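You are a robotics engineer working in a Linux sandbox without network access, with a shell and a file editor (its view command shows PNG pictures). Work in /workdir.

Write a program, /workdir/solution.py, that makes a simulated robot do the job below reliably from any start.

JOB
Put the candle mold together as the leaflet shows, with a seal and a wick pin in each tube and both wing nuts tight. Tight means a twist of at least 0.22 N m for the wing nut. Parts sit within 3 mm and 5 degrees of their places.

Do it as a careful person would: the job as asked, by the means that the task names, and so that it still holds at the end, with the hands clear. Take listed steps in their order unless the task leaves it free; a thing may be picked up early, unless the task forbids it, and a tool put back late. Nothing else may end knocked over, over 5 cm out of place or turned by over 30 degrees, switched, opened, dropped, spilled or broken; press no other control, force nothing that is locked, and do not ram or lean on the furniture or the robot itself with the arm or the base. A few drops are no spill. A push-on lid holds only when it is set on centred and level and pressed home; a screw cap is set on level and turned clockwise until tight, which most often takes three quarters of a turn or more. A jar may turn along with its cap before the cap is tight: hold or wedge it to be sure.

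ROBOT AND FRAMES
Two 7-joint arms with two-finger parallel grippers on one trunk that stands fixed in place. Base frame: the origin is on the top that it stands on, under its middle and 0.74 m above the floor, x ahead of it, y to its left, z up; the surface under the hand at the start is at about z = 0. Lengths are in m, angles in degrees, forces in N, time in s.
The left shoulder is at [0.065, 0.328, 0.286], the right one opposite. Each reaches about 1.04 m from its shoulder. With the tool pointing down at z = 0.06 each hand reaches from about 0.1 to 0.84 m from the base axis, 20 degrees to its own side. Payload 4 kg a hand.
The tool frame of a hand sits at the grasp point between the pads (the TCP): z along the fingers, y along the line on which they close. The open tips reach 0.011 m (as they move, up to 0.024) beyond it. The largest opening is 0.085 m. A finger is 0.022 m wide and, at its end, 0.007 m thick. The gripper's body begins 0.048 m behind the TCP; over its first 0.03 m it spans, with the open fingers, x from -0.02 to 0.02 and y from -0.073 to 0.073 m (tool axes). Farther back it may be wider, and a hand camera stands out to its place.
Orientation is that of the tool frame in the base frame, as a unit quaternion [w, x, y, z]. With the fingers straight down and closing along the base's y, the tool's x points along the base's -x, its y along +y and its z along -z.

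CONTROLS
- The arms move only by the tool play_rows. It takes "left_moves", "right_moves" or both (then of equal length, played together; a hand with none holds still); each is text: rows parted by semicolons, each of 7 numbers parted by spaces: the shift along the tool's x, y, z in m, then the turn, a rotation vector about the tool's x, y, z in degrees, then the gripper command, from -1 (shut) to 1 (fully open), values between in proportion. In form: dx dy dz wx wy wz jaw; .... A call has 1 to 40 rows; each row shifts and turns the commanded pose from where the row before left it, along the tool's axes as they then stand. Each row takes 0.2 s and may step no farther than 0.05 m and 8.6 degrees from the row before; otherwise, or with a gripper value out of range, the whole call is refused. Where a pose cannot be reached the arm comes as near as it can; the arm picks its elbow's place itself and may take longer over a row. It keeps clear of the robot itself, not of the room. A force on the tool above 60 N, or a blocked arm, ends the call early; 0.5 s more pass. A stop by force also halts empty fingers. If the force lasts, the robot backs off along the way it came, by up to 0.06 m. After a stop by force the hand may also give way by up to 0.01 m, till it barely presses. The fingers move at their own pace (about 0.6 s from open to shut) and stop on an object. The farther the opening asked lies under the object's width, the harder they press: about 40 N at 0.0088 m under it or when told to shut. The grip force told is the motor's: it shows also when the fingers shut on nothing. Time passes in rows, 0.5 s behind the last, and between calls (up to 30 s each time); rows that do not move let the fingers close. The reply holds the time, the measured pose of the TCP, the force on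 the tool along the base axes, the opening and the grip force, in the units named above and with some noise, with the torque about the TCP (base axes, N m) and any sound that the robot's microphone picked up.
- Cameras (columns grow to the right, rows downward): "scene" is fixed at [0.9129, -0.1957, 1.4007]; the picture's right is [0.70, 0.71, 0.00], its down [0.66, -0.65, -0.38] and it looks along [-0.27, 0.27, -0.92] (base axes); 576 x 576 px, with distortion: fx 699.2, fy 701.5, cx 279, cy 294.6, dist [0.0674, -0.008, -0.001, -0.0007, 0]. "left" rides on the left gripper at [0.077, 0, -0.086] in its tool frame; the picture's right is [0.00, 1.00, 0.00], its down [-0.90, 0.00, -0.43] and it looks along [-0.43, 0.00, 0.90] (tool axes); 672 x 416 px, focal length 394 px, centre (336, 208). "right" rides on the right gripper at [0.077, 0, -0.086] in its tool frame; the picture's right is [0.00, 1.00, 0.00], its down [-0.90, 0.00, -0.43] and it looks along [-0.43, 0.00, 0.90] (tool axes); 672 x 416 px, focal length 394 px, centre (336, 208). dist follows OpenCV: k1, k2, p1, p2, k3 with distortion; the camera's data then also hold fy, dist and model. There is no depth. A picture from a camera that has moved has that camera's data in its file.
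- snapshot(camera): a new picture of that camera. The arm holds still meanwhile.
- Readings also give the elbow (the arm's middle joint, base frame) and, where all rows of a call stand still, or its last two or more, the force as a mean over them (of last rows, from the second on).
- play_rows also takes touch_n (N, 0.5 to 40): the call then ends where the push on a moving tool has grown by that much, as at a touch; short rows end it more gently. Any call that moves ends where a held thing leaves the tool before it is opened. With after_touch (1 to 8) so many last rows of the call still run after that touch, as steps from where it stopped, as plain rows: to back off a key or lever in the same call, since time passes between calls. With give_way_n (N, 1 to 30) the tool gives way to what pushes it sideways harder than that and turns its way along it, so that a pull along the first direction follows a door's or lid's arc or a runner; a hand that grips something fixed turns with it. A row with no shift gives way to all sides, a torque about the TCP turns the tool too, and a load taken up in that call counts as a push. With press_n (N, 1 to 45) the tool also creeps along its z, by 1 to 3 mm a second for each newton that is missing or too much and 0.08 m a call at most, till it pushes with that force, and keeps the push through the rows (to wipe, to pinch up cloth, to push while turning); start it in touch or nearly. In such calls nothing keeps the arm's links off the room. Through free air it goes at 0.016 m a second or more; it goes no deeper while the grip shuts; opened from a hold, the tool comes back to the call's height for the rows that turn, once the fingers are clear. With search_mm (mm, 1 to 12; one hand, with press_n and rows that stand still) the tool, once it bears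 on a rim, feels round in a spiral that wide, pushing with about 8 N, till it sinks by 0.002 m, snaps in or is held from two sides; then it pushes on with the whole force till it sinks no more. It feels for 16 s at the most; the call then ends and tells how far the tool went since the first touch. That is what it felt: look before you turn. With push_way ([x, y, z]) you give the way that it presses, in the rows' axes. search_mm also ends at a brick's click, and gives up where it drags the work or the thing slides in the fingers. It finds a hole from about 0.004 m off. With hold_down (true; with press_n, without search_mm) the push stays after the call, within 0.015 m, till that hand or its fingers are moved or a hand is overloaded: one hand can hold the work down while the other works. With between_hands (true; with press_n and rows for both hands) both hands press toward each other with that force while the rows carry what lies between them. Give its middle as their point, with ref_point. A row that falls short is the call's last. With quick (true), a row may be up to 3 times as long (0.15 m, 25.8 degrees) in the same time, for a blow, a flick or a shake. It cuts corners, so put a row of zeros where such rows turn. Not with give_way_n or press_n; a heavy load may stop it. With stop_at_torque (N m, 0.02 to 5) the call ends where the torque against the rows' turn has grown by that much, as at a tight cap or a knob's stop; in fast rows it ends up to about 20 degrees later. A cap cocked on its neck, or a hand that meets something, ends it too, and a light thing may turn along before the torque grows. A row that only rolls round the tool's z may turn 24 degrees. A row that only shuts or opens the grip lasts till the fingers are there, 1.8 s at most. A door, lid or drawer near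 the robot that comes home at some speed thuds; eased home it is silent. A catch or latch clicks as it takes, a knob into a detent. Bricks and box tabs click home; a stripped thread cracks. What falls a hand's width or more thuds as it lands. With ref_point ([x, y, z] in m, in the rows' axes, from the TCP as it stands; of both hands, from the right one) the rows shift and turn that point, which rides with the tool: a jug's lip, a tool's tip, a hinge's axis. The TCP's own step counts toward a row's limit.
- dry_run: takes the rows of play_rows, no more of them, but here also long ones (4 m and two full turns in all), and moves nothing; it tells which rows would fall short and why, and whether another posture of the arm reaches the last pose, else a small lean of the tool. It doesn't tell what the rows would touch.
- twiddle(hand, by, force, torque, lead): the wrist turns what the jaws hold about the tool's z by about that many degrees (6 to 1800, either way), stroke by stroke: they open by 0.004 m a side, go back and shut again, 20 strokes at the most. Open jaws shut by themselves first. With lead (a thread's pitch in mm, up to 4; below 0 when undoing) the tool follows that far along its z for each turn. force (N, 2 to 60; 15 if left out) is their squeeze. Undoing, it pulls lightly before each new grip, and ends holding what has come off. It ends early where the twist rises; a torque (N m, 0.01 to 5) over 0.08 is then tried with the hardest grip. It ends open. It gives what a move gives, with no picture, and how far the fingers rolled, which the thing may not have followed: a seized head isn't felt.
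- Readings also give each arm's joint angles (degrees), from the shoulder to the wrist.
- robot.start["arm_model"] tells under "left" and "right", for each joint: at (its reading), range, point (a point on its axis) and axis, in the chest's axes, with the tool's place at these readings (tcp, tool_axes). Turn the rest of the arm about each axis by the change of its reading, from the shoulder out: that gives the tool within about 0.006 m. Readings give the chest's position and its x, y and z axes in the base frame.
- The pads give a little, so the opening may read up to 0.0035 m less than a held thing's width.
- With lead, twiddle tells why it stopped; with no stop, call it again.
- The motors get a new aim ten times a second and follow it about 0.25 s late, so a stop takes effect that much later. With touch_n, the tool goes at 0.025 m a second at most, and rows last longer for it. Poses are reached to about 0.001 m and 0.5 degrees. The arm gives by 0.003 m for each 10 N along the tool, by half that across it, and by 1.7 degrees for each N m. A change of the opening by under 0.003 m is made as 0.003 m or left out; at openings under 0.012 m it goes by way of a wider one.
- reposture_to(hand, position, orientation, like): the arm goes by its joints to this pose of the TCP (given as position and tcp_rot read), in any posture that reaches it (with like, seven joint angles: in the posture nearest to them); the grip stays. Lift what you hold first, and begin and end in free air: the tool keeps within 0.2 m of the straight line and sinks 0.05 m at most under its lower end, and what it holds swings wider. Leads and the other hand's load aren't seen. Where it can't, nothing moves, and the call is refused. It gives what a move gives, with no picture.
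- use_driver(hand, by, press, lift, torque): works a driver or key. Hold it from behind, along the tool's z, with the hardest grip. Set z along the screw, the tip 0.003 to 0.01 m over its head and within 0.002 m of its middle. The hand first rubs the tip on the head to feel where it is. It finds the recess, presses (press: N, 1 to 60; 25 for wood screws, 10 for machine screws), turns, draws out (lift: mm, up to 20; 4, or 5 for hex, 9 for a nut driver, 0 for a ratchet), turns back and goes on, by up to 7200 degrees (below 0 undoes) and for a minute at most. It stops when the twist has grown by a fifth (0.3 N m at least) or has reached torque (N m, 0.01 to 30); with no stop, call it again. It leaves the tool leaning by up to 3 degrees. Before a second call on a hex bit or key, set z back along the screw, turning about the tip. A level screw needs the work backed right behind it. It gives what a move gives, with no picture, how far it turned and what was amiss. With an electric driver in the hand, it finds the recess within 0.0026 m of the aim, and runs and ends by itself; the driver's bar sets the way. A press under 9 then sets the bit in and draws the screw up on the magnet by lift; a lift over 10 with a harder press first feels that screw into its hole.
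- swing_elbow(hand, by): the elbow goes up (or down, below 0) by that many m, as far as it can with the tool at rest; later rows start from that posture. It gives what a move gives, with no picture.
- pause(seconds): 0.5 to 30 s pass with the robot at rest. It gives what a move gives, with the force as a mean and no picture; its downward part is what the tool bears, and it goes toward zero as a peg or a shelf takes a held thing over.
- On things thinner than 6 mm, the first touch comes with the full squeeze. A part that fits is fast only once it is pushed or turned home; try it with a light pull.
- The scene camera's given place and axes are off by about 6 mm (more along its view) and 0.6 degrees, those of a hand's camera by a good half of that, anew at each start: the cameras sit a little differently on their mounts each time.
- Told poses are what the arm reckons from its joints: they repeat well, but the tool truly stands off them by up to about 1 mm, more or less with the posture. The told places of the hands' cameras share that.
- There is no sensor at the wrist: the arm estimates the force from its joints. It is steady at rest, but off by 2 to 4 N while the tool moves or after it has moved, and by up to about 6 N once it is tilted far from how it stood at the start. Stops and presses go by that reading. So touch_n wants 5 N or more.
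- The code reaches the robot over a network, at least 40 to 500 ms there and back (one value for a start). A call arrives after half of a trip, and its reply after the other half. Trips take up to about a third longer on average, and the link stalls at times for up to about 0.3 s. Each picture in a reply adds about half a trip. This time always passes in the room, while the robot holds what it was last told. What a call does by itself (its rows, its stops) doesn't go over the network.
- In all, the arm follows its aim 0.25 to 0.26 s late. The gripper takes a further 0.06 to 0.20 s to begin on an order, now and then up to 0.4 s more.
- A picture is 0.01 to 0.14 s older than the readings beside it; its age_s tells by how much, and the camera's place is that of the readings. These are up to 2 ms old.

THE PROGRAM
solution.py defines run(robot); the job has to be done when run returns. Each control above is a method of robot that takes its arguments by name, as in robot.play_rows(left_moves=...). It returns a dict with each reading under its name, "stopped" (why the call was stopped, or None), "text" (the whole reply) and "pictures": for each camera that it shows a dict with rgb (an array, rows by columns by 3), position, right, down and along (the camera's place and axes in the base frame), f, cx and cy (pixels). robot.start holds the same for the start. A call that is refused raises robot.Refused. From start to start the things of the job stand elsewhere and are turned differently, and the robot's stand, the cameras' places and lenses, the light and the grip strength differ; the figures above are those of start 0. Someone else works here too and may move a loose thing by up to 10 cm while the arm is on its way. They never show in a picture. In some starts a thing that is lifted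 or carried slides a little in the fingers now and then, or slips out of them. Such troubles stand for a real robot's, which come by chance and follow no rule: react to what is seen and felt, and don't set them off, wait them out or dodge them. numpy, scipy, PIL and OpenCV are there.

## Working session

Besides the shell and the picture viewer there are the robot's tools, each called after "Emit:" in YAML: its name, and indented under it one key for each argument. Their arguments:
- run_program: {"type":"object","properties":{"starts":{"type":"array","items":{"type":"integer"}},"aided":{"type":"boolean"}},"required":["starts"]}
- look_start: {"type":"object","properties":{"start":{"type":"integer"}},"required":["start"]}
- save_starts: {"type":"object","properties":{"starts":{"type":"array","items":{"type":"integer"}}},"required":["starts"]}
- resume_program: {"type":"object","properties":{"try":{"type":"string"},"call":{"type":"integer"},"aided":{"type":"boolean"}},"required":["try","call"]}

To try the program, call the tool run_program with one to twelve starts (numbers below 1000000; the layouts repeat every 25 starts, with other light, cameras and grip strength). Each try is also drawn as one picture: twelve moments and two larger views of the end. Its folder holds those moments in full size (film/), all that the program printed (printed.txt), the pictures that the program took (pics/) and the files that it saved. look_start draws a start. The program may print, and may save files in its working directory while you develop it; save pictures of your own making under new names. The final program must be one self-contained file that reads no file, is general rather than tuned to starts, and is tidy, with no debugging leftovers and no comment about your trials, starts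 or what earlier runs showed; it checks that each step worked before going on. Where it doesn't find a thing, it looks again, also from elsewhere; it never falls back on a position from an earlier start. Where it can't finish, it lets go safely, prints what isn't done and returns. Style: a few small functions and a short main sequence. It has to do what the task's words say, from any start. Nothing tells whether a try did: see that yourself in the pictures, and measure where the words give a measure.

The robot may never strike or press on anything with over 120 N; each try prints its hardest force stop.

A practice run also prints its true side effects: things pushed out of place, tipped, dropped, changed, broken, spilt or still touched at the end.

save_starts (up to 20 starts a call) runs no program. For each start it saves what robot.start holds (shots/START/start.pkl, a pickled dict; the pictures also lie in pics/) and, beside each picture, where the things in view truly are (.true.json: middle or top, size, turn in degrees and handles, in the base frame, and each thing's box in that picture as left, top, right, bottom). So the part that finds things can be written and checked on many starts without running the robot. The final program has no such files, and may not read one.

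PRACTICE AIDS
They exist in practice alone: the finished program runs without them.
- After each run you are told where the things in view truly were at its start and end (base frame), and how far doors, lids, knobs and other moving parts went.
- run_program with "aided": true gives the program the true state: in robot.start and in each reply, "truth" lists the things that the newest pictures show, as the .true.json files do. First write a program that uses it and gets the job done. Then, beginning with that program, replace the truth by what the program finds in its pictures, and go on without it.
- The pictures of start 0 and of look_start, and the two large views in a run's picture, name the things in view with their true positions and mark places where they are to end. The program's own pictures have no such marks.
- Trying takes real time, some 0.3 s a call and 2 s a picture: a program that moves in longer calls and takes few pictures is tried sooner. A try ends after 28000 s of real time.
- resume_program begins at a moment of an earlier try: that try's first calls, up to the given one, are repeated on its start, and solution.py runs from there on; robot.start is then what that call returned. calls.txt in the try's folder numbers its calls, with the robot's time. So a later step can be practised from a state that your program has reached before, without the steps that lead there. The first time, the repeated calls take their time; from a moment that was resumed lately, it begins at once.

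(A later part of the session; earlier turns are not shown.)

View /workdir/runs/035_start89/film.png

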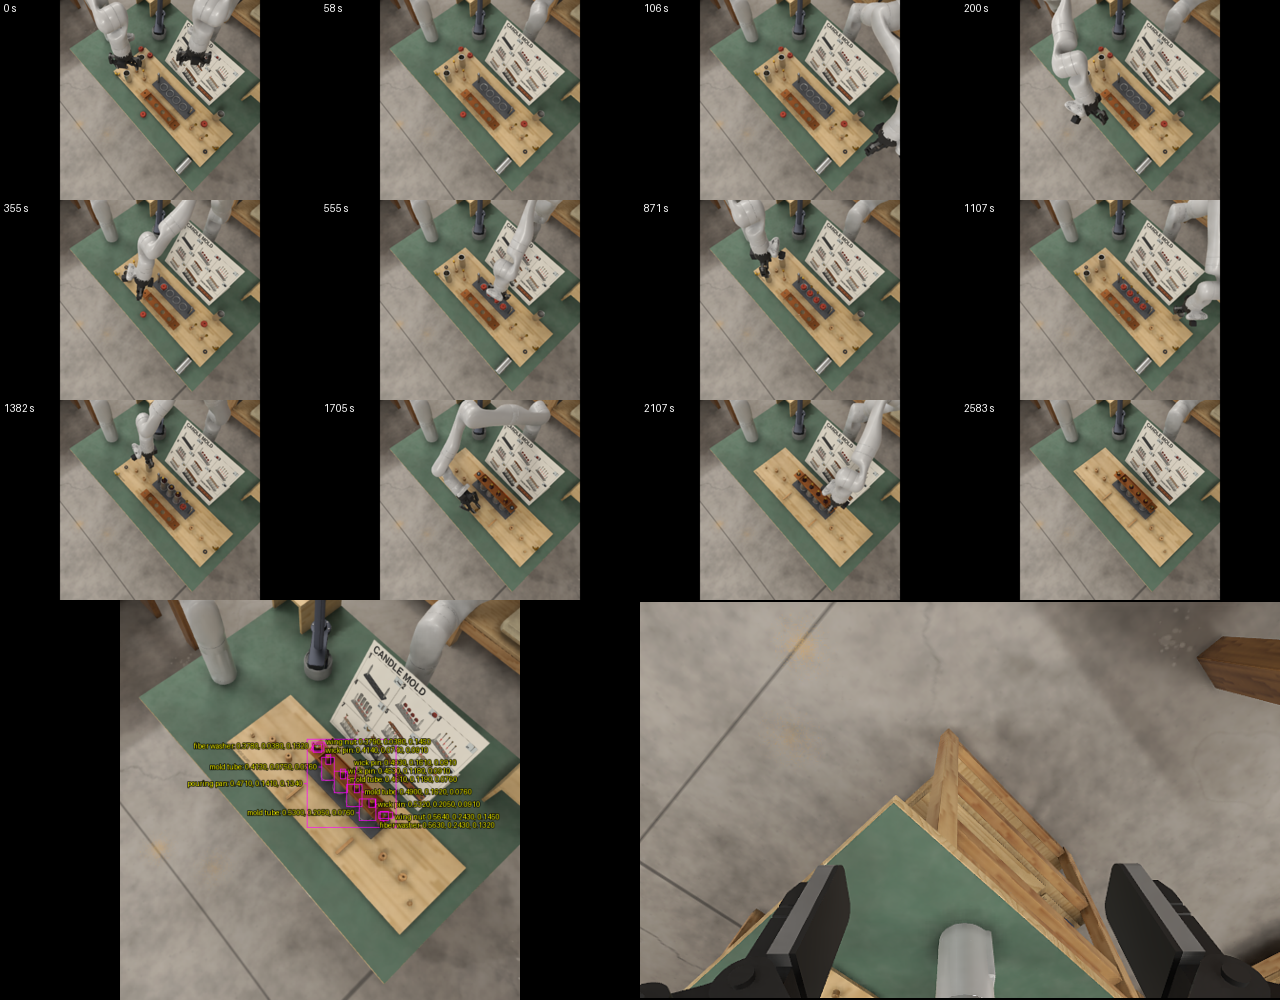

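```bash
cd /workdir && wc -l src/*.py && cat src/a_basics.py src/b_shapes.py
```

```text
   96 src/a_basics.py
  119 src/b_shapes.py
  209 src/c_vision.py
  180 src/d_find.py
  302 src/e_arm.py
  172 src/f_bench.py
  206 src/g_plan.py
  399 src/h_steps.py
 1683 total
"""Puts the candle mold together: seals, wick pins, tubes, pan, washers, wing nuts."""
from contextlib import suppress
from dataclasses import dataclass, field
from functools import lru_cache, partial
from itertools import product

import cv2
import numpy as np
from scipy.spatial import ConvexHull
from scipy.spatial.distance import cdist
from scipy.spatial.transform import Rotation

MM = 0.001
X, Y, Z = np.eye(3)


class Trouble(Exception):
    """A step did not go as it should."""


# ---------------------------------------------------------------- poses (4 x 4, base frame)

def unit(v):
    return v / max(np.linalg.norm(v), 1e-12)


def pose(place=(0, 0, 0), axes=np.eye(3)):
    result = np.eye(4)
    result[:3, :3], result[:3, 3] = axes, place
    return result


def turn(axis, degrees):
    return pose(axes=Rotation.from_rotvec(np.radians(degrees) * unit(axis)).as_matrix())


def nudge(step):
    """The pose given by a shift (m) and a rotation vector (radians)."""
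    return pose(step[:3], cv2.Rodrigues(np.asarray(step[3:6], float))[0])


def inverse(frame):
    return pose(-frame[:3, :3].T @ frame[:3, 3], frame[:3, :3].T)


def carry(frame, points):
    return np.asarray(points) @ frame[:3, :3].T + frame[:3, 3]


def shifted(frame, by):
    return pose(by) @ frame


def turned(frame, axis, degrees, about):
    return pose(about) @ turn(axis, degrees) @ pose(-np.asarray(about)) @ frame


def rotation_between(a, b):
    """The rotation vector (degrees, in a's axes) that takes a's axes to b's."""
    return Rotation.from_matrix(a[:3, :3].T @ b[:3, :3]).as_rotvec(degrees=True)


def twist(a, b):
    return np.linalg.norm(rotation_between(a, b))


def angle_between(a, b):
    return np.degrees(np.arccos(np.clip(unit(a) @ unit(b), -1, 1)))


def aligning(a, b):
    """The shortest rotation that takes direction a to direction b."""
    axis = np.cross(a, b)
    return turn(axis if np.linalg.norm(axis) > 1e-9 else np.cross(a, [0.6, 0.8, 0.1]), angle_between(a, b))


def heading(v):
    return np.degrees(np.arctan2(v[1], v[0]))


def wrapped(degrees):
    return (degrees + 180) % 360 - 180


def apart(a, b):
    """Distance between two places as seen from above."""
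    return np.hypot(a[0] - b[0], a[1] - b[1])


def tool_pose(place, camera_side, lean=0.0):
    """Fingers down, the camera toward the given heading, the fingers leant toward the camera."""
    return pose(place) @ turn(Z, camera_side) @ turn(X, 180) @ turn(Y, lean)


def quaternion(frame):
    return np.roll(Rotation.from_matrix(frame[:3, :3]).as_quat(), 1).tolist()


# ---------------------------------------------------------------- the kit and the gripper (mm)

def lathe(*profile, at=(0, 0), steps=40):
    """A convex round solid from (radius, height) pairs."""
    a = np.linspace(0, 2 * np.pi, steps, endpoint=False)
    return MM * np.vstack([np.c_[at[0] + r * np.cos(a), at[1] + r * np.sin(a), np.full(steps, z)] for r, z in profile])


def block(xs, ys, zs):
    return MM * np.array([(x, y, z) for x in xs for y in ys for z in zs], float)


@dataclass(eq=False)
class Shape:
    """Convex solids and sharp circles (x, y, z, radius, facing, +1 for a hole); z is up when in place."""
    name: str
    colour: str
    solids: list
    circles: list = field(default_factory=list)
    trim: list = field(default_factory=list)

    def __post_init__(self):
        self.corners = np.vstack(self.solids + self.trim)
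        self.height = self.corners[:, 2].max()
        self.middle = Z * self.height / 2


CUPS = (-87, -29, 29, 87)
POSTS = (-138, 138)
WING = ((6.5, 2.6), (11.3, 4.2), (17.7, 12.1), (17.7, 20.8), (12.5, 21.8), (6.5, 11.2))

BASE = Shape("base", "dark", [block((-154.6, 154.6), (-42.3, 42.3), (0.5, 12))],
             [(x, 0, z, r, 1, hole) for x in CUPS for z, r, hole in ((18.7, 24.4, -1), (16.5, 20.8, 1))])
SEAL = Shape("seal", "red", [lathe((18.5, 0), (19.8, 1.5), (19.8, 3)), lathe((17.15, 3), (17.15, 14.6), (14.8, 17.5))],
             [(0, 0, 17.5, 4.4, 1, 1)])
PIN = Shape("wick pin", "brass", [lathe((6.2, 121.3), (6.4, 121.6), (6.4, 134.3), (4.8, 136))], trim=[lathe((1, 0), (2, 3), (2, 121.3))])
WHOLE_PIN = Shape("wick pin", "steel", PIN.solids + PIN.trim)
TUBE = Shape("tube", "steel", [lathe((20, 0), (20, 100))],
             [(0, 0, z, r, way, hole) for z, way in ((0, -1), (100, 1)) for r, hole in ((20, -1), (17.8, 1))])
PAN = Shape("pan", "copper", [block((-155, 155), (-27, 27), (0, 3)), block((-116, 116), (-27, 27), (0, 15))],
            [(x, 0, 3, 13.5, 1, 1) for x in CUPS] + [(x, 0, 3, 4.7, 1, 1) for x in POSTS])
WASHER = Shape("washer", "dark", [lathe((11.6, 0), (12, 0.4), (12, 3.1), (11.6, 3.5))], [(0, 0, 3.5, 4.7, 1, 1), (0, 0, 0, 4.7, -1, 1)])
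NUT = Shape("wing nut", "brass", [lathe((8.35, 0), (6.9, 11.1))] +
            [MM * np.array([(side * s, y, z) for s, z in WING for y in (-1.75, 1.75)]) for side in (-1, 1)],
            [(0, 0, 11.1, 6.9, 1, -1), (0, 0, 11.1, 4.2, 1, 1)])
STUDS = {shape: Shape("stud", "steel", [lathe((3.9, foot), (3.9, 132.8), (3, 133.8))])
         for shape, foot in ((WASHER, 119), (NUT, 124.2))}

KIT = {SEAL: 4, PIN: 4, TUBE: 4, PAN: 1, WASHER: 2, NUT: 2}
HOLDERS = block((-295, -215, 215, 295), (-55,), (0,))
PLACES = {SEAL: block(CUPS, (0,), (14,)), PIN: block(CUPS, (0,), (14,)), TUBE: block(CUPS, (0,), (17.2,)),
          PAN: block((0,), (0,), (117.4,)), WASHER: block(POSTS, (0,), (121,)), NUT: block(POSTS, (0,), (124.8,))}

BOARD = block((-400, 400), (-170, 110), (-9, 0))
FITTINGS = ([block((-112, 112), (-25, 25), (12, 19))] +
            [lathe((8.5, 12), (8.5, 116), at=(x, 0)) for x in POSTS] +
            [lathe((4, 116), (4, 134), at=(x, 0)) for x in POSTS] +
            [lathe((10.5, 0), (10.5, 30), at=foot[:2] / MM) for foot in HOLDERS] +
            [block((x - 4, x + 4), (-150, -80), (0, 9)) for x in (-115, 115)] +
            [lathe((4, 0), (4, 22), at=(x, -90)) for x in (-360, 360)])
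STOOLS = block((-900, 900), (290, 700), (-9, 190))
LEAFLET = [block((-218, 218), (-103 + 17 * k, 50), (0, 34 + 34 * k)) for k in range(8)]
MAST = np.array([(-0.005, -0.005, 0), (-0.28, -0.02, 1)])

HAND = [block((-20, 20), (-40, 40), (-100, -47)),
        block((-58, -35), (-18, 18), (-120, -81)),
        block((35, 98), (-14, 14), (-118, -82)),
        block((30, 72), (-46, 46), (-170, -138)),
        lathe((39, -100), (47, -130), (47, -250), steps=12),
        lathe((72, -255), (72, -360), steps=12)]
HAND_BALLS = MM * np.array([(0, -45, -65, 32), (0, 45, -65, 32), (72, 0, -100, 30), (0, 0, -120, 50),
                            (40, 0, -155, 55), (0, 0, -220, 55), (0, 0, -300, 75)])


def tip_reach(opening):
    """How far the finger tips stand beyond the TCP at this opening."""
    return np.sqrt(0.05715 ** 2 - (opening / 2 - 0.005) ** 2) - 0.0325


def finger_solids(opening):
    """The fingers and their links in the tool frame."""
    g, tip = opening / 2 / MM, tip_reach(opening) / MM
    elbow_y, elbow_z = 61 + 0.22 * g, -62 - 0.6 * g
    solids = []
    for s in (-1, 1):
        solids += [block((-11, 11), (s * g, s * (g + 7.5)), (tip - 38, tip)),
                   block((-11, 11), (s * (g + 7), s * (g + 14)), (tip - 45, tip - 6)),
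                   np.vstack([block((-14, 14), (s * (g + 2), s * (g + 16)), (tip - 38,)),
                              block((-14, 14), (s * (g + 2), s * (g + 32)), (tip - 44, tip - 52))]),
                   np.vstack([block((-14, 14), (s * (g + 20), s * (g + 32)), (tip - 46,)),
                              block((-14, 14), (s * (elbow_y - 14), s * elbow_y), (elbow_z,))]),
                   np.vstack([block((-19, 19), (s * (g + 2), s * (g + 14)), (tip - 42,)),
                              block((-19, 19), (s * 7, s * 19), (-73,))])]
    return solids


def skin(solid, spacing):
    """Points all over a convex solid."""
    points = [solid]
    for a, b, c in solid[ConvexHull(solid).simplices]:
        count = int(max(map(np.linalg.norm, (a - b, b - c, c - a))) / spacing * 1.5) + 1
        i, j = np.tril_indices(count + 1)
        points.append(a + np.outer(i - j, b - a) / count + np.outer(j, c - a) / count)
    points = np.vstack(points)
    return np.vstack([solid, points[np.unique(np.round(points / spacing), axis=0, return_index=True)[1]]])


@lru_cache
def hand_cloud(*openings):
    """Points all over the hand at these openings, in the tool frame."""
    return np.vstack([skin(solid, 5 * MM) for opening in openings for solid in finger_solids(opening)] +
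                     [skin(solid, 10 * MM) for solid in HAND[:3]] + [skin(solid, 20 * MM) for solid in HAND[3:]])


@lru_cache
def part_cloud(shape):
    return np.vstack([skin(solid, 8 * MM) for solid in shape.solids + shape.trim])
```

```bash
cd /workdir && cat src/c_vision.py src/d_find.py
```

```text
# ---------------------------------------------------------------- pictures

SEEN = 0.32  # a thing counts as seen when this share of its outline lies on edges


def colour_masks(rgb):
    """Sorts the pixels by the ratios of their channels, which shading leaves nearly alone."""
    smooth = cv2.GaussianBlur(rgb, (0, 0), 0.7) + 4
    rg, gb = np.log(smooth[..., 0] / smooth[..., 1]), np.log(smooth[..., 1] / smooth[..., 2])
    light = smooth.mean(axis=2)
    red = (rg > 0.5) & (rg - gb > 0.28)
    brass = (gb - rg > 0.38) & (gb > 0.45) & (rg < 0.22 + 0.2 * gb)
    green = (rg < -0.07) & (gb - rg > 0.2)
    grey = ~green & (gb < 0.19) & (rg < 0.16)
    copper = ~red & ~brass & (rg > 0.34) & (gb > 0.5)
    white = grey & (light > 130)
    rough = cv2.blur(abs(rgb.mean(axis=2) - cv2.blur(light, (5, 5))), (15, 15)) > 7
    return {"red": red, "brass": brass, "green": green, "copper": copper, "grey": grey, "white": white,
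            "dark": grey & (light < 100), "black": light < 55,
            "wood": ~(red | brass | green | grey | copper) & (light > 85),
            "ridge": (cv2.morphologyEx(light, cv2.MORPH_TOPHAT, np.ones((7, 7))) > 0.22 * light) & (gb < 0.3),
            "print": rough & (cv2.blur(white.astype(np.float32), (15, 15)) > 0.35)}


def white_balance(picture):
    """Gains for the three channels that give the mat its usual green."""
    smooth = cv2.GaussianBlur(picture["rgb"].astype(np.float32), (0, 0), 1.5) + 4
    rg, gb = np.log(smooth[..., 0] / smooth[..., 1]), np.log(smooth[..., 1] / smooth[..., 2])
    mat = (gb - rg > 0.24) & (rg < -0.03)
    return np.exp([-0.19 - np.median(rg[mat]), 0, np.median(gb[mat]) - 0.165]) if mat.mean() > 0.01 else np.ones(3)


def camera_frame(picture):
    axes = np.column_stack([picture["right"], picture["down"], picture["along"]])
    return pose(picture["position"], Rotation.from_matrix(axes).as_matrix())


class View:
    """A picture with the pose of its camera and a mask of what the hand hides."""

    def __init__(self, picture, tint=1.0, correction=np.eye(4)):
        self.rgb = (picture["rgb"] * tint).astype(np.float32)
        self.masks = colour_masks(self.rgb)
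        self.told = camera_frame(picture)
        self.frame = self.told @ correction
        self.focal = np.array([picture["f"], picture.get("fy", picture["f"])], float)
        self.centre = np.array([picture["cx"], picture["cy"]], float)
        self.lens = np.append(np.asarray(picture.get("dist", ()), float), np.zeros(5))[:5]
        self.hidden = np.zeros(self.rgb.shape[:2], np.uint8)

    @property
    def eye(self):
        return self.frame[:3, 3]

    def bend(self, flat):
        if not self.lens.any():
            return flat
        k1, k2, p1, p2, k3 = self.lens
        x, y = flat[..., 0], flat[..., 1]
        r2 = np.minimum(x * x + y * y, 2.0)
        gain = 1 + r2 * (k1 + r2 * (k2 + r2 * k3))
        return np.stack([x * gain + 2 * p1 * x * y + p2 * (r2 + 2 * x * x),
                         y * gain + p1 * (r2 + 2 * y * y) + 2 * p2 * x * y], axis=-1)

    def pixels(self, points):
        local = (points - self.eye) @ self.frame[:3, :3]
        return self.centre + self.focal * self.bend(local[..., :2] / np.maximum(local[..., 2:], 0.005))

    def on_level(self, pixel, height):
        """The point at this height that the pixel shows."""
        flat = seen = (np.asarray(pixel, float) - self.centre) / self.focal
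        for _ in range(5):
            flat = flat + seen - self.bend(flat)
        ray = self.frame[:3, :3] @ np.append(flat, 1)
        return self.eye + ray * (height - self.eye[2]) / min(ray[2], -1e-3)

    def scale(self, point):
        """Pixels to the metre at this point."""
        return self.focal[0] / max((point - self.eye) @ self.frame[:3, 2], 0.02)

    def sample(self, image, pixels):
        spots = pixels.reshape(len(pixels), -1, 2).astype(np.float32)
        values = cv2.remap(image.astype(np.float32, copy=False), spots, None, cv2.INTER_LINEAR)
        return values.reshape(pixels.shape[:-1] + image.shape[2:])

    def cells(self, pixels):
        """The nearest columns and rows, and whether they show the room."""
        height, width = self.hidden.shape
        columns, rows = (np.clip(pixels[..., k] + 0.5, 0, size - 1).astype(int) for k, size in enumerate((width, height)))
        inside = (columns > 3) & (columns < width - 4) & (rows > 3) & (rows < height - 4)
        return columns, rows, inside & (self.hidden[rows, columns] == 0)

    def shows(self, pixels):
        return self.cells(pixels)[2]

    def silhouette(self, solids, frame):
        mask = np.zeros_like(self.hidden)
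        for solid in solids:
            hull = cv2.convexHull(np.int32(np.clip(self.pixels(carry(frame, solid)), -4000, 4000) * 8))
            cv2.fillConvexPoly(mask, hull, 1, shift=3)
        return mask

    def hide(self, solids, frame, margin=3):
        self.hidden |= cv2.dilate(self.silhouette(solids, frame), np.ones((2 * margin + 1,) * 2, np.uint8))


def hull_points(view, solid, frame):
    """Evenly spaced points on a solid's outline, their outward normals, and the outline in pixels."""
    pixels = view.pixels(carry(frame, solid))
    order = cv2.convexHull(pixels.astype(np.float32), returnPoints=False).ravel()
    order = np.append(order, order[0])
    sides = np.diff(pixels[order], axis=0)
    lengths = np.linalg.norm(sides, axis=1) + 1e-9
    normals = np.c_[sides[:, 1], -sides[:, 0]] / lengths[:, None]
    marks = np.append(0, np.cumsum(lengths))
    count = int(np.clip(marks[-1] / 2.5, 16, 160))
    along = (np.arange(count) + 0.5) * marks[-1] / count
    k = np.searchsorted(marks, along) - 1
    part = ((along - marks[k]) / lengths[k])[:, None]
    return solid[order[k]] * (1 - part) + solid[order[k + 1]] * part, normals[k], (pixels[order[:-1]], normals)


def contour(view, shape, frame):
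    """Points of the shape that show as edges, their normals in the picture, and which lie on its outline."""
    hulls = [hull_points(view, solid, frame) for solid in shape.solids]
    found = []
    for own, (points, normals, _) in enumerate(hulls):
        pixels, free = view.pixels(carry(frame, points)), np.ones(len(points), bool)
        for other, (_, _, (corners, outward)) in enumerate(hulls):
            if other != own:
                free &= (pixels @ outward.T - (corners * outward).sum(axis=1)).max(axis=1) > 0.3 * np.sign(own - other)
        found.append((points[free], normals[free], np.ones(free.sum(), bool)))
    eye = carry(inverse(frame), view.eye)
    for x, y, z, radius, facing, hole in shape.circles:
        centre = MM * np.array([x, y, z])
        if facing * unit(eye - centre)[2] > 0.2:
            steps = int(np.clip(2.5 * radius * MM * view.scale(carry(frame, centre)), 12, 80))
            points = lathe((radius, z), at=(x, y), steps=steps)
            pixels = view.pixels(carry(frame, points))
            tangents = np.roll(pixels, -1, axis=0) - np.roll(pixels, 1, axis=0)
            normals = hole * facing * np.c_[tangents[:, 1], -tangents[:, 0]]
            found.append((points, normals / (np.linalg.norm(normals, axis=1)[:, None] + 1e-9), np.zeros(steps, bool)))
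    points, normals, outer = (np.concatenate(column) for column in zip(*found))
    shown = view.shows(view.pixels(carry(frame, points)))
    return points[shown], normals[shown], outer[shown]


def nearest_edges(view, shape, pixels, normals, outer, reach):
    """For each point: the offset along its normal to the likeliest edge, and that edge's weight."""
    offsets = np.arange(-reach - 1.5, reach + 1.6, 0.5)
    lines = pixels[:, None] + offsets[:, None] * normals[:, None]
    aside = np.c_[-normals[:, 1], normals[:, 0]][:, None]
    profile = sum(view.sample(view.rgb, lines + k * aside) for k in (-1, 0, 1)) / 3
    step = profile[:, 3:] - profile[:, :-3]
    strength, offsets = np.linalg.norm(step, axis=2), (offsets[3:] + offsets[:-3]) / 2
    score = np.sqrt(strength) * np.exp(-0.25 * (offsets / reach) ** 2)
    gate = np.ones_like(score)
    if shape.colour in view.masks:
        spots = pixels[:, None] + offsets[:, None] * normals[:, None]
        inside, outside = (view.sample(view.masks[shape.colour], spots + k * normals[:, None]) for k in (-2, 2.5))
        gate[outer] = (0.25 + 0.75 * inside * (1 - 0.7 * outside))[outer]
    gate[~outer] = np.where(step.sum(axis=2) < 0, 1, 0.25)[~outer] if shape is not PAN else 1
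    peaks = (strength[:, 1:-1] >= strength[:, 2:]) & (strength[:, 1:-1] > strength[:, :-2])
    rows, k = np.arange(len(pixels)), ((score * gate)[:, 1:-1] * peaks).argmax(axis=1) + 1
    before, at, after = (strength[rows, k + d] for d in (-1, 0, 1))
    fine = np.clip(0.25 * (before - after) / np.minimum(before - 2 * at + after, -1e-6), -0.25, 0.25)
    return offsets[k] + fine, peaks[rows, k - 1] * gate[rows, k] * np.clip((at - 8) / 16, 0, 1)


def adjust(sights, spread, reach):
    """Finds the numbers that bring the outlines onto the pictures' edges.

    sights are (view, shape, numbers -> pose); spread says how far from zero each number is expected.
    Returns the numbers and the share of the outlines that lies on edges.
    """
    numbers, spread, share = np.zeros(len(spread)), np.maximum(spread, 1e-7), 0.0
    for width in [max(reach * 0.6 ** k, 2.0) for k in range(int(np.log(max(reach, 2) / 2) / 0.51) + 4)]:
        slopes, gaps, hits = [np.diag(1 / spread)], [-numbers / spread], []
        for view, shape, place in sights:
            points, normals, outer = contour(view, shape, place(numbers))
            if len(points) < 6:
                continue
            pixels = view.pixels(carry(place(numbers), points))
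            offsets, weights = nearest_edges(view, shape, pixels, normals, outer, width)
            hits.append(weights * (abs(offsets) < 1.2))
            weights = np.sqrt(weights) / (1 + (2 * offsets / width) ** 2) / (0.5 * width)
            moved = [view.pixels(carry(place(numbers + step), points)) - pixels for step in 1e-6 * np.eye(len(spread))]
            slopes.append(np.einsum("kij,ij,i->ik", moved, normals, weights) / 1e-6)
            gaps.append(offsets * weights)
        if not hits:
            return numbers, 0.0
        numbers = numbers + np.linalg.lstsq(np.vstack(slopes), np.concatenate(gaps), rcond=None)[0]
        share = np.concatenate(hits).mean()
    return numbers, share


def locate(views, shape, guess, shift, tilt, reach=6, axes=None):
    """Refines a pose; shift (mm) and tilt (degrees) bound it along and about the given axes (else its own)."""
    pivot = pose(carry(guess, shape.solids[0].mean(axis=0)), (guess if axes is None else axes)[:3, :3])
    rest = inverse(pivot) @ guess

    def place(numbers):
        return pivot @ nudge(numbers) @ rest

    spread = np.append(MM * np.broadcast_to(shift, 3), np.radians(np.broadcast_to(tilt, 3)))
    numbers, share = adjust([(view, shape, place) for view in views], spread, reach)
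    return place(numbers), share


# ---------------------------------------------------------------- finding things

def patch(xs, ys, z, columns, rows):
    """A level grid of points; the bounds are in mm."""
    return block(np.linspace(*xs, columns), np.linspace(*ys, rows), (z,))


def evidence(views, colour, points):
    """For each point, the share of the pictures showing it in which it has this colour."""
    votes, counts = np.zeros((2, *points.shape[:-1]), np.float32)
    for view in views:
        columns, rows, shown = view.cells(view.pixels(points))
        votes += view.masks[colour][rows, columns] & shown
        counts += shown
    return votes / (counts + 0.1 * min(len(views), 6))


def sweep(views, marks, centre, spans, cell, headings, floor=None):
    """Slides and turns a pattern of (colour, weight, points) about a centre; lists its best scores and poses."""
    pad = int(max(np.linalg.norm(points[:, :2], axis=1).max() for _, _, points in marks) / cell) + 1
    xs, ys = (cell * np.arange(-int(span / cell) - pad, int(span / cell) + pad + 1) for span in spans)
    grid = carry(centre, np.stack(np.broadcast_arrays(xs[:, None], ys, 0.0), axis=-1))
    if floor:
        grid[..., 2] = floor(grid)
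    layer = lru_cache(lambda colour, z: evidence(views, colour, grid + z * Z))
    scores = np.zeros((len(headings), len(xs) - 2 * pad, len(ys) - 2 * pad), np.float32)
    for score, degrees in zip(scores, headings):
        for colour, weight, points in marks:
            for x, y, z in carry(turn(Z, degrees), points):
                i, j = pad + round(x / cell), pad + round(y / cell)
                score += weight / len(points) * layer(colour, round(z, 3))[i:i + len(score), j:j + score.shape[1]]
    best = cv2.GaussianBlur(scores.max(axis=0), (0, 0), 0.8)
    peaks = np.argwhere((best == cv2.dilate(best, np.ones((11, 11)))) & (best > 0))
    return [(best[i, j], pose(grid[i + pad, j + pad], (centre @ turn(Z, headings[scores[:, i, j].argmax()]))[:3, :3]))
            for i, j in sorted(peaks, key=lambda peak: -best[tuple(peak)])[:12]]


def leaflet_face(xs, ups, columns, rows):
    return carry(pose([0, -0.0965, 0]) @ turn(X, 63), patch(xs, ups, 0, columns, rows))


def leaflet_rim(outside):
    xs = (-210 - outside, 210 + outside)
    return np.vstack([leaflet_face(xs, (-outside, 297 + outside), 9, 2), leaflet_face(xs, (25, 275), 2, 6)])


BOARD_MARKS = [("wood", 1, patch((-392, 392), (-162, 102), 0, 8, 4)),
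               ("green", 1, np.vstack([patch((-390, 390), (-182, 122), -9, 8, 2), patch((-412, 412), (-150, 90), -9, 2, 4)])),
               ("grey", 1, patch((-149, 149), (-37, 37), 12, 7, 2)),
               ("wood", 0.5, np.vstack([patch((-145, 145), (-52, 52), 0, 5, 2), patch((-164, 164), (-30, 30), 0, 2, 2)]))]
LEAFLET_MARKS = [("print", 2, leaflet_face((-180, 180), (25, 275), 8, 6)), ("print", -1, leaflet_rim(35)),
                 ("white", 1, leaflet_rim(-6)), ("white", -1, leaflet_rim(8))]


def resting(shape, tilt, lift=0.0):
    """The pose of a shape that rests, so tilted, with its middle over the origin."""
    frame = turn(X, tilt) @ pose(-shape.middle)
    return shifted(frame, Z * (lift * MM - carry(frame, shape.corners)[:, 2].min()))


def marks_of(shape, rest):
    """How a resting shape looks from above: its colour within its outline and not around it."""
    if shape is TUBE and rest[2, 2] > 0.9:
        return [("ridge", 1, lathe((19, 100), steps=24)), ("ridge", -0.5, lathe((13, 100), (25, 100), steps=12)),
                ("dark", 0.3, lathe((12, 100), steps=8)), ("dark", -0.3, lathe((25, 100), steps=12))]
    corners = carry(rest, shape.corners) / MM
    hulls = [cv2.convexHull(np.float32(carry(rest, solid)[:, :2] / MM)) for solid in shape.solids]
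    grid = block(*[np.arange(corners[:, k].min() - 7, corners[:, k].max() + 7, 2) for k in (0, 1)],
                 (carry(rest, shape.solids[0])[:, 2].mean() / MM,))
    depth = np.array([max(cv2.pointPolygonTest(hull, point[:2] / MM, True) for hull in hulls) for point in grid])
    colour = "grey" if shape is TUBE else shape.colour
    marks = [(colour, weight, np.random.default_rng(0).permutation(grid[where])[:80])
             for weight, where in ((1, depth > 1), (-1, (depth < -3) & (depth > -6.5)))]
    if shape is PIN and is_lying(rest):
        marks += [("grey", weight, carry(rest, block(xs, (0,), range(10, 116, 7)))) for weight, xs in ((1, (0,)), (-1, (-7, 7)))]
    return marks


RESTS = {SEAL: ((0, 0), (180, 0), (104, 0)), PIN: ((0, 0), (88, 0)), TUBE: ((0, 0), (90, 0)),
         PAN: ((0, 8.5),), WASHER: ((0, 10.5), (0, 0)), NUT: ((98, 0), (114, 0), (0, 0))}


def lowest(shape, frame):
    return carry(frame, shape.corners)[:, 2].min()


def is_above(floor, shape, frame):
    return lowest(shape, frame) > floor(carry(frame, shape.corners)).min() - 4 * MM


def is_lying(frame):
    return abs(frame[2, 2]) < 0.7


def at_rest(shape, frame, floor):
    """The nearest pose in which the shape would rest on level ground."""
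    middle, axis = carry(frame, shape.middle), frame[:3, 2]
    level = floor(middle)
    tilt, lift = min(RESTS[shape], key=lambda rest: abs(rest[0] - angle_between(axis, Z)) +
                     abs(rest[1] - (lowest(shape, frame) - level) / MM))
    upright = (turn(Z, heading(axis)) @ turn(Y, tilt))[:3, 2]
    frame = pose(middle) @ aligning(axis, upright) @ pose(-middle) @ frame
    return shifted(frame, Z * (level + lift * MM - lowest(shape, frame)))


def first_good(fits):
    """Of (pose, share) pairs the first, unless a later one fits clearly better."""
    return max(enumerate(fits), key=lambda item: item[1][1] - 0.07 * min(item[0], 1) - 0.03 * min(item[0], 2))[1]


def best_fit(fits):
    return max(fits, key=lambda fit: fit[1])


def best_views(views, point, count):
    showing = [view for view in views if view.shows(view.pixels(point))]
    return sorted(showing, key=lambda view: -view.scale(point))[:count]


def standing_pin(views, guess, sockets):
    """The pose of a pin that leans in one of the sockets, from where its head is."""
    head = carry(guess, PIN.solids[0].mean(axis=0))
    foot = min(sockets, key=lambda socket: apart(socket, head))
    starts = [[*head[:2], foot[2]], *(foot + lathe((6, 0), steps=6))]
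    frame, share = best_fit(locate(views, PIN, pose(start), (4, 4, 0), 0, 12) for start in starts)
    frame = pose(foot) @ aligning(Z, frame[:3, 3] - foot + Z * PIN.solids[0][:, 2].mean())
    spin = turn(Z, heading((inverse(frame) @ guess)[:3, 0]))
    return frame @ spin, share * (angle_between(frame[:3, 2], Z) < 8)


def standing_nut(views, guess, shift):
    return best_fit(locate(views, NUT, guess @ turn(Z, spin), shift, (0, 0, 15), 8) for spin in range(0, 180, 30))


def refit(views, shape, guess, floor, sockets, tilt=10):
    """Refines the pose of a thing that lies about; tilt bounds how far it may be from the guess."""
    if shape is PIN and guess[2, 2] > 0.9:
        return standing_pin(views, guess, sockets)
    if shape is NUT and guess[2, 2] > 0.9:
        return standing_nut(views, at_rest(NUT, guess, floor), (4, 4, 0))
    fit = partial(locate, views, WHOLE_PIN if shape is PIN else shape)
    fits = [fit(at_rest(shape, guess, floor), (4, 4, 0), (10 * is_lying(guess), 0, 8), 8, turn(Z, heading(guess[:3, 2]))),
            fit(guess, (4, 4, 0.3 * tilt), (tilt, tilt, 8), 8, np.eye(4))]
    if max(share for _, share in fits) < 0.75 and len(views) > 1:
        middle = carry(guess, shape.middle) + 4 * MM * Z
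        fits += [fit(turned(guess, axis, degrees, middle), 4, tilt, 8)
                 for axis in (guess[:3, 0], np.cross(guess[:3, 0], Z)) for degrees in (-16, 16)]
    return first_good([(frame, share * is_above(floor, shape, frame)) for frame, share in fits])


def fit_in_place(views, shape, goal):
    """The pose of the part that the pictures show in this place of the mold; None if they show none."""
    if shape is PIN:
        fits = [standing_pin(views, goal, [goal[:3, 3]])]
    elif shape is NUT:
        fits = [best_fit(standing_nut(views, shifted(goal, Z * up * MM), (0.7, 0.7, 3)) for up in (0, 6))]
    else:
        fits = [first_good([locate(views, shape, shifted(goal, Z * up * MM), (2, 2, 1), 0.5, 6) for up in (0, 2.5)])]
        if fits[0][1] < 0.5 and len(views) > 1:
            fits += [locate(views, shape, turned(shifted(goal, 2 * MM * Z), axis, 8, goal[:3, 3]), 2, 4, 8)
                     for axis in lathe((1, 0), steps=8)]
    frame, share = first_good(fits)
    return frame if share > (SEEN if shape in (PIN, NUT) else 0.47) else None


def sightings(views, shape, centre, spans, floor, sockets):
    """The poses of all that looks like this shape around a centre, the likeliest first."""
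    found = []
    for tilt, lift in RESTS[shape]:
        rest = resting(shape, tilt, lift)
        round_one = tilt in (0, 180) and shape not in (PAN, NUT)
        headings = [0] if round_one else np.arange(0, 360, 3 if shape in (PAN, PIN) else 12)
        for score, place in sweep(views, marks_of(shape, rest), centre, spans, 2.5 * MM, headings, floor):
            near = best_views(views, carry(place @ rest, shape.solids[0].mean(axis=0)), 5)
            if score > (0.12 if shape is TUBE and round_one else 0.3) and len(near) >= (1 if shape is PIN and round_one else 2):
                frame, share = refit(near, shape, place @ rest, floor, sockets)
                found.append((share + min(score, 0.5), frame))
    return [frame for merit, frame in sorted(found, key=lambda item: -item[0]) if merit > 0.9]
```

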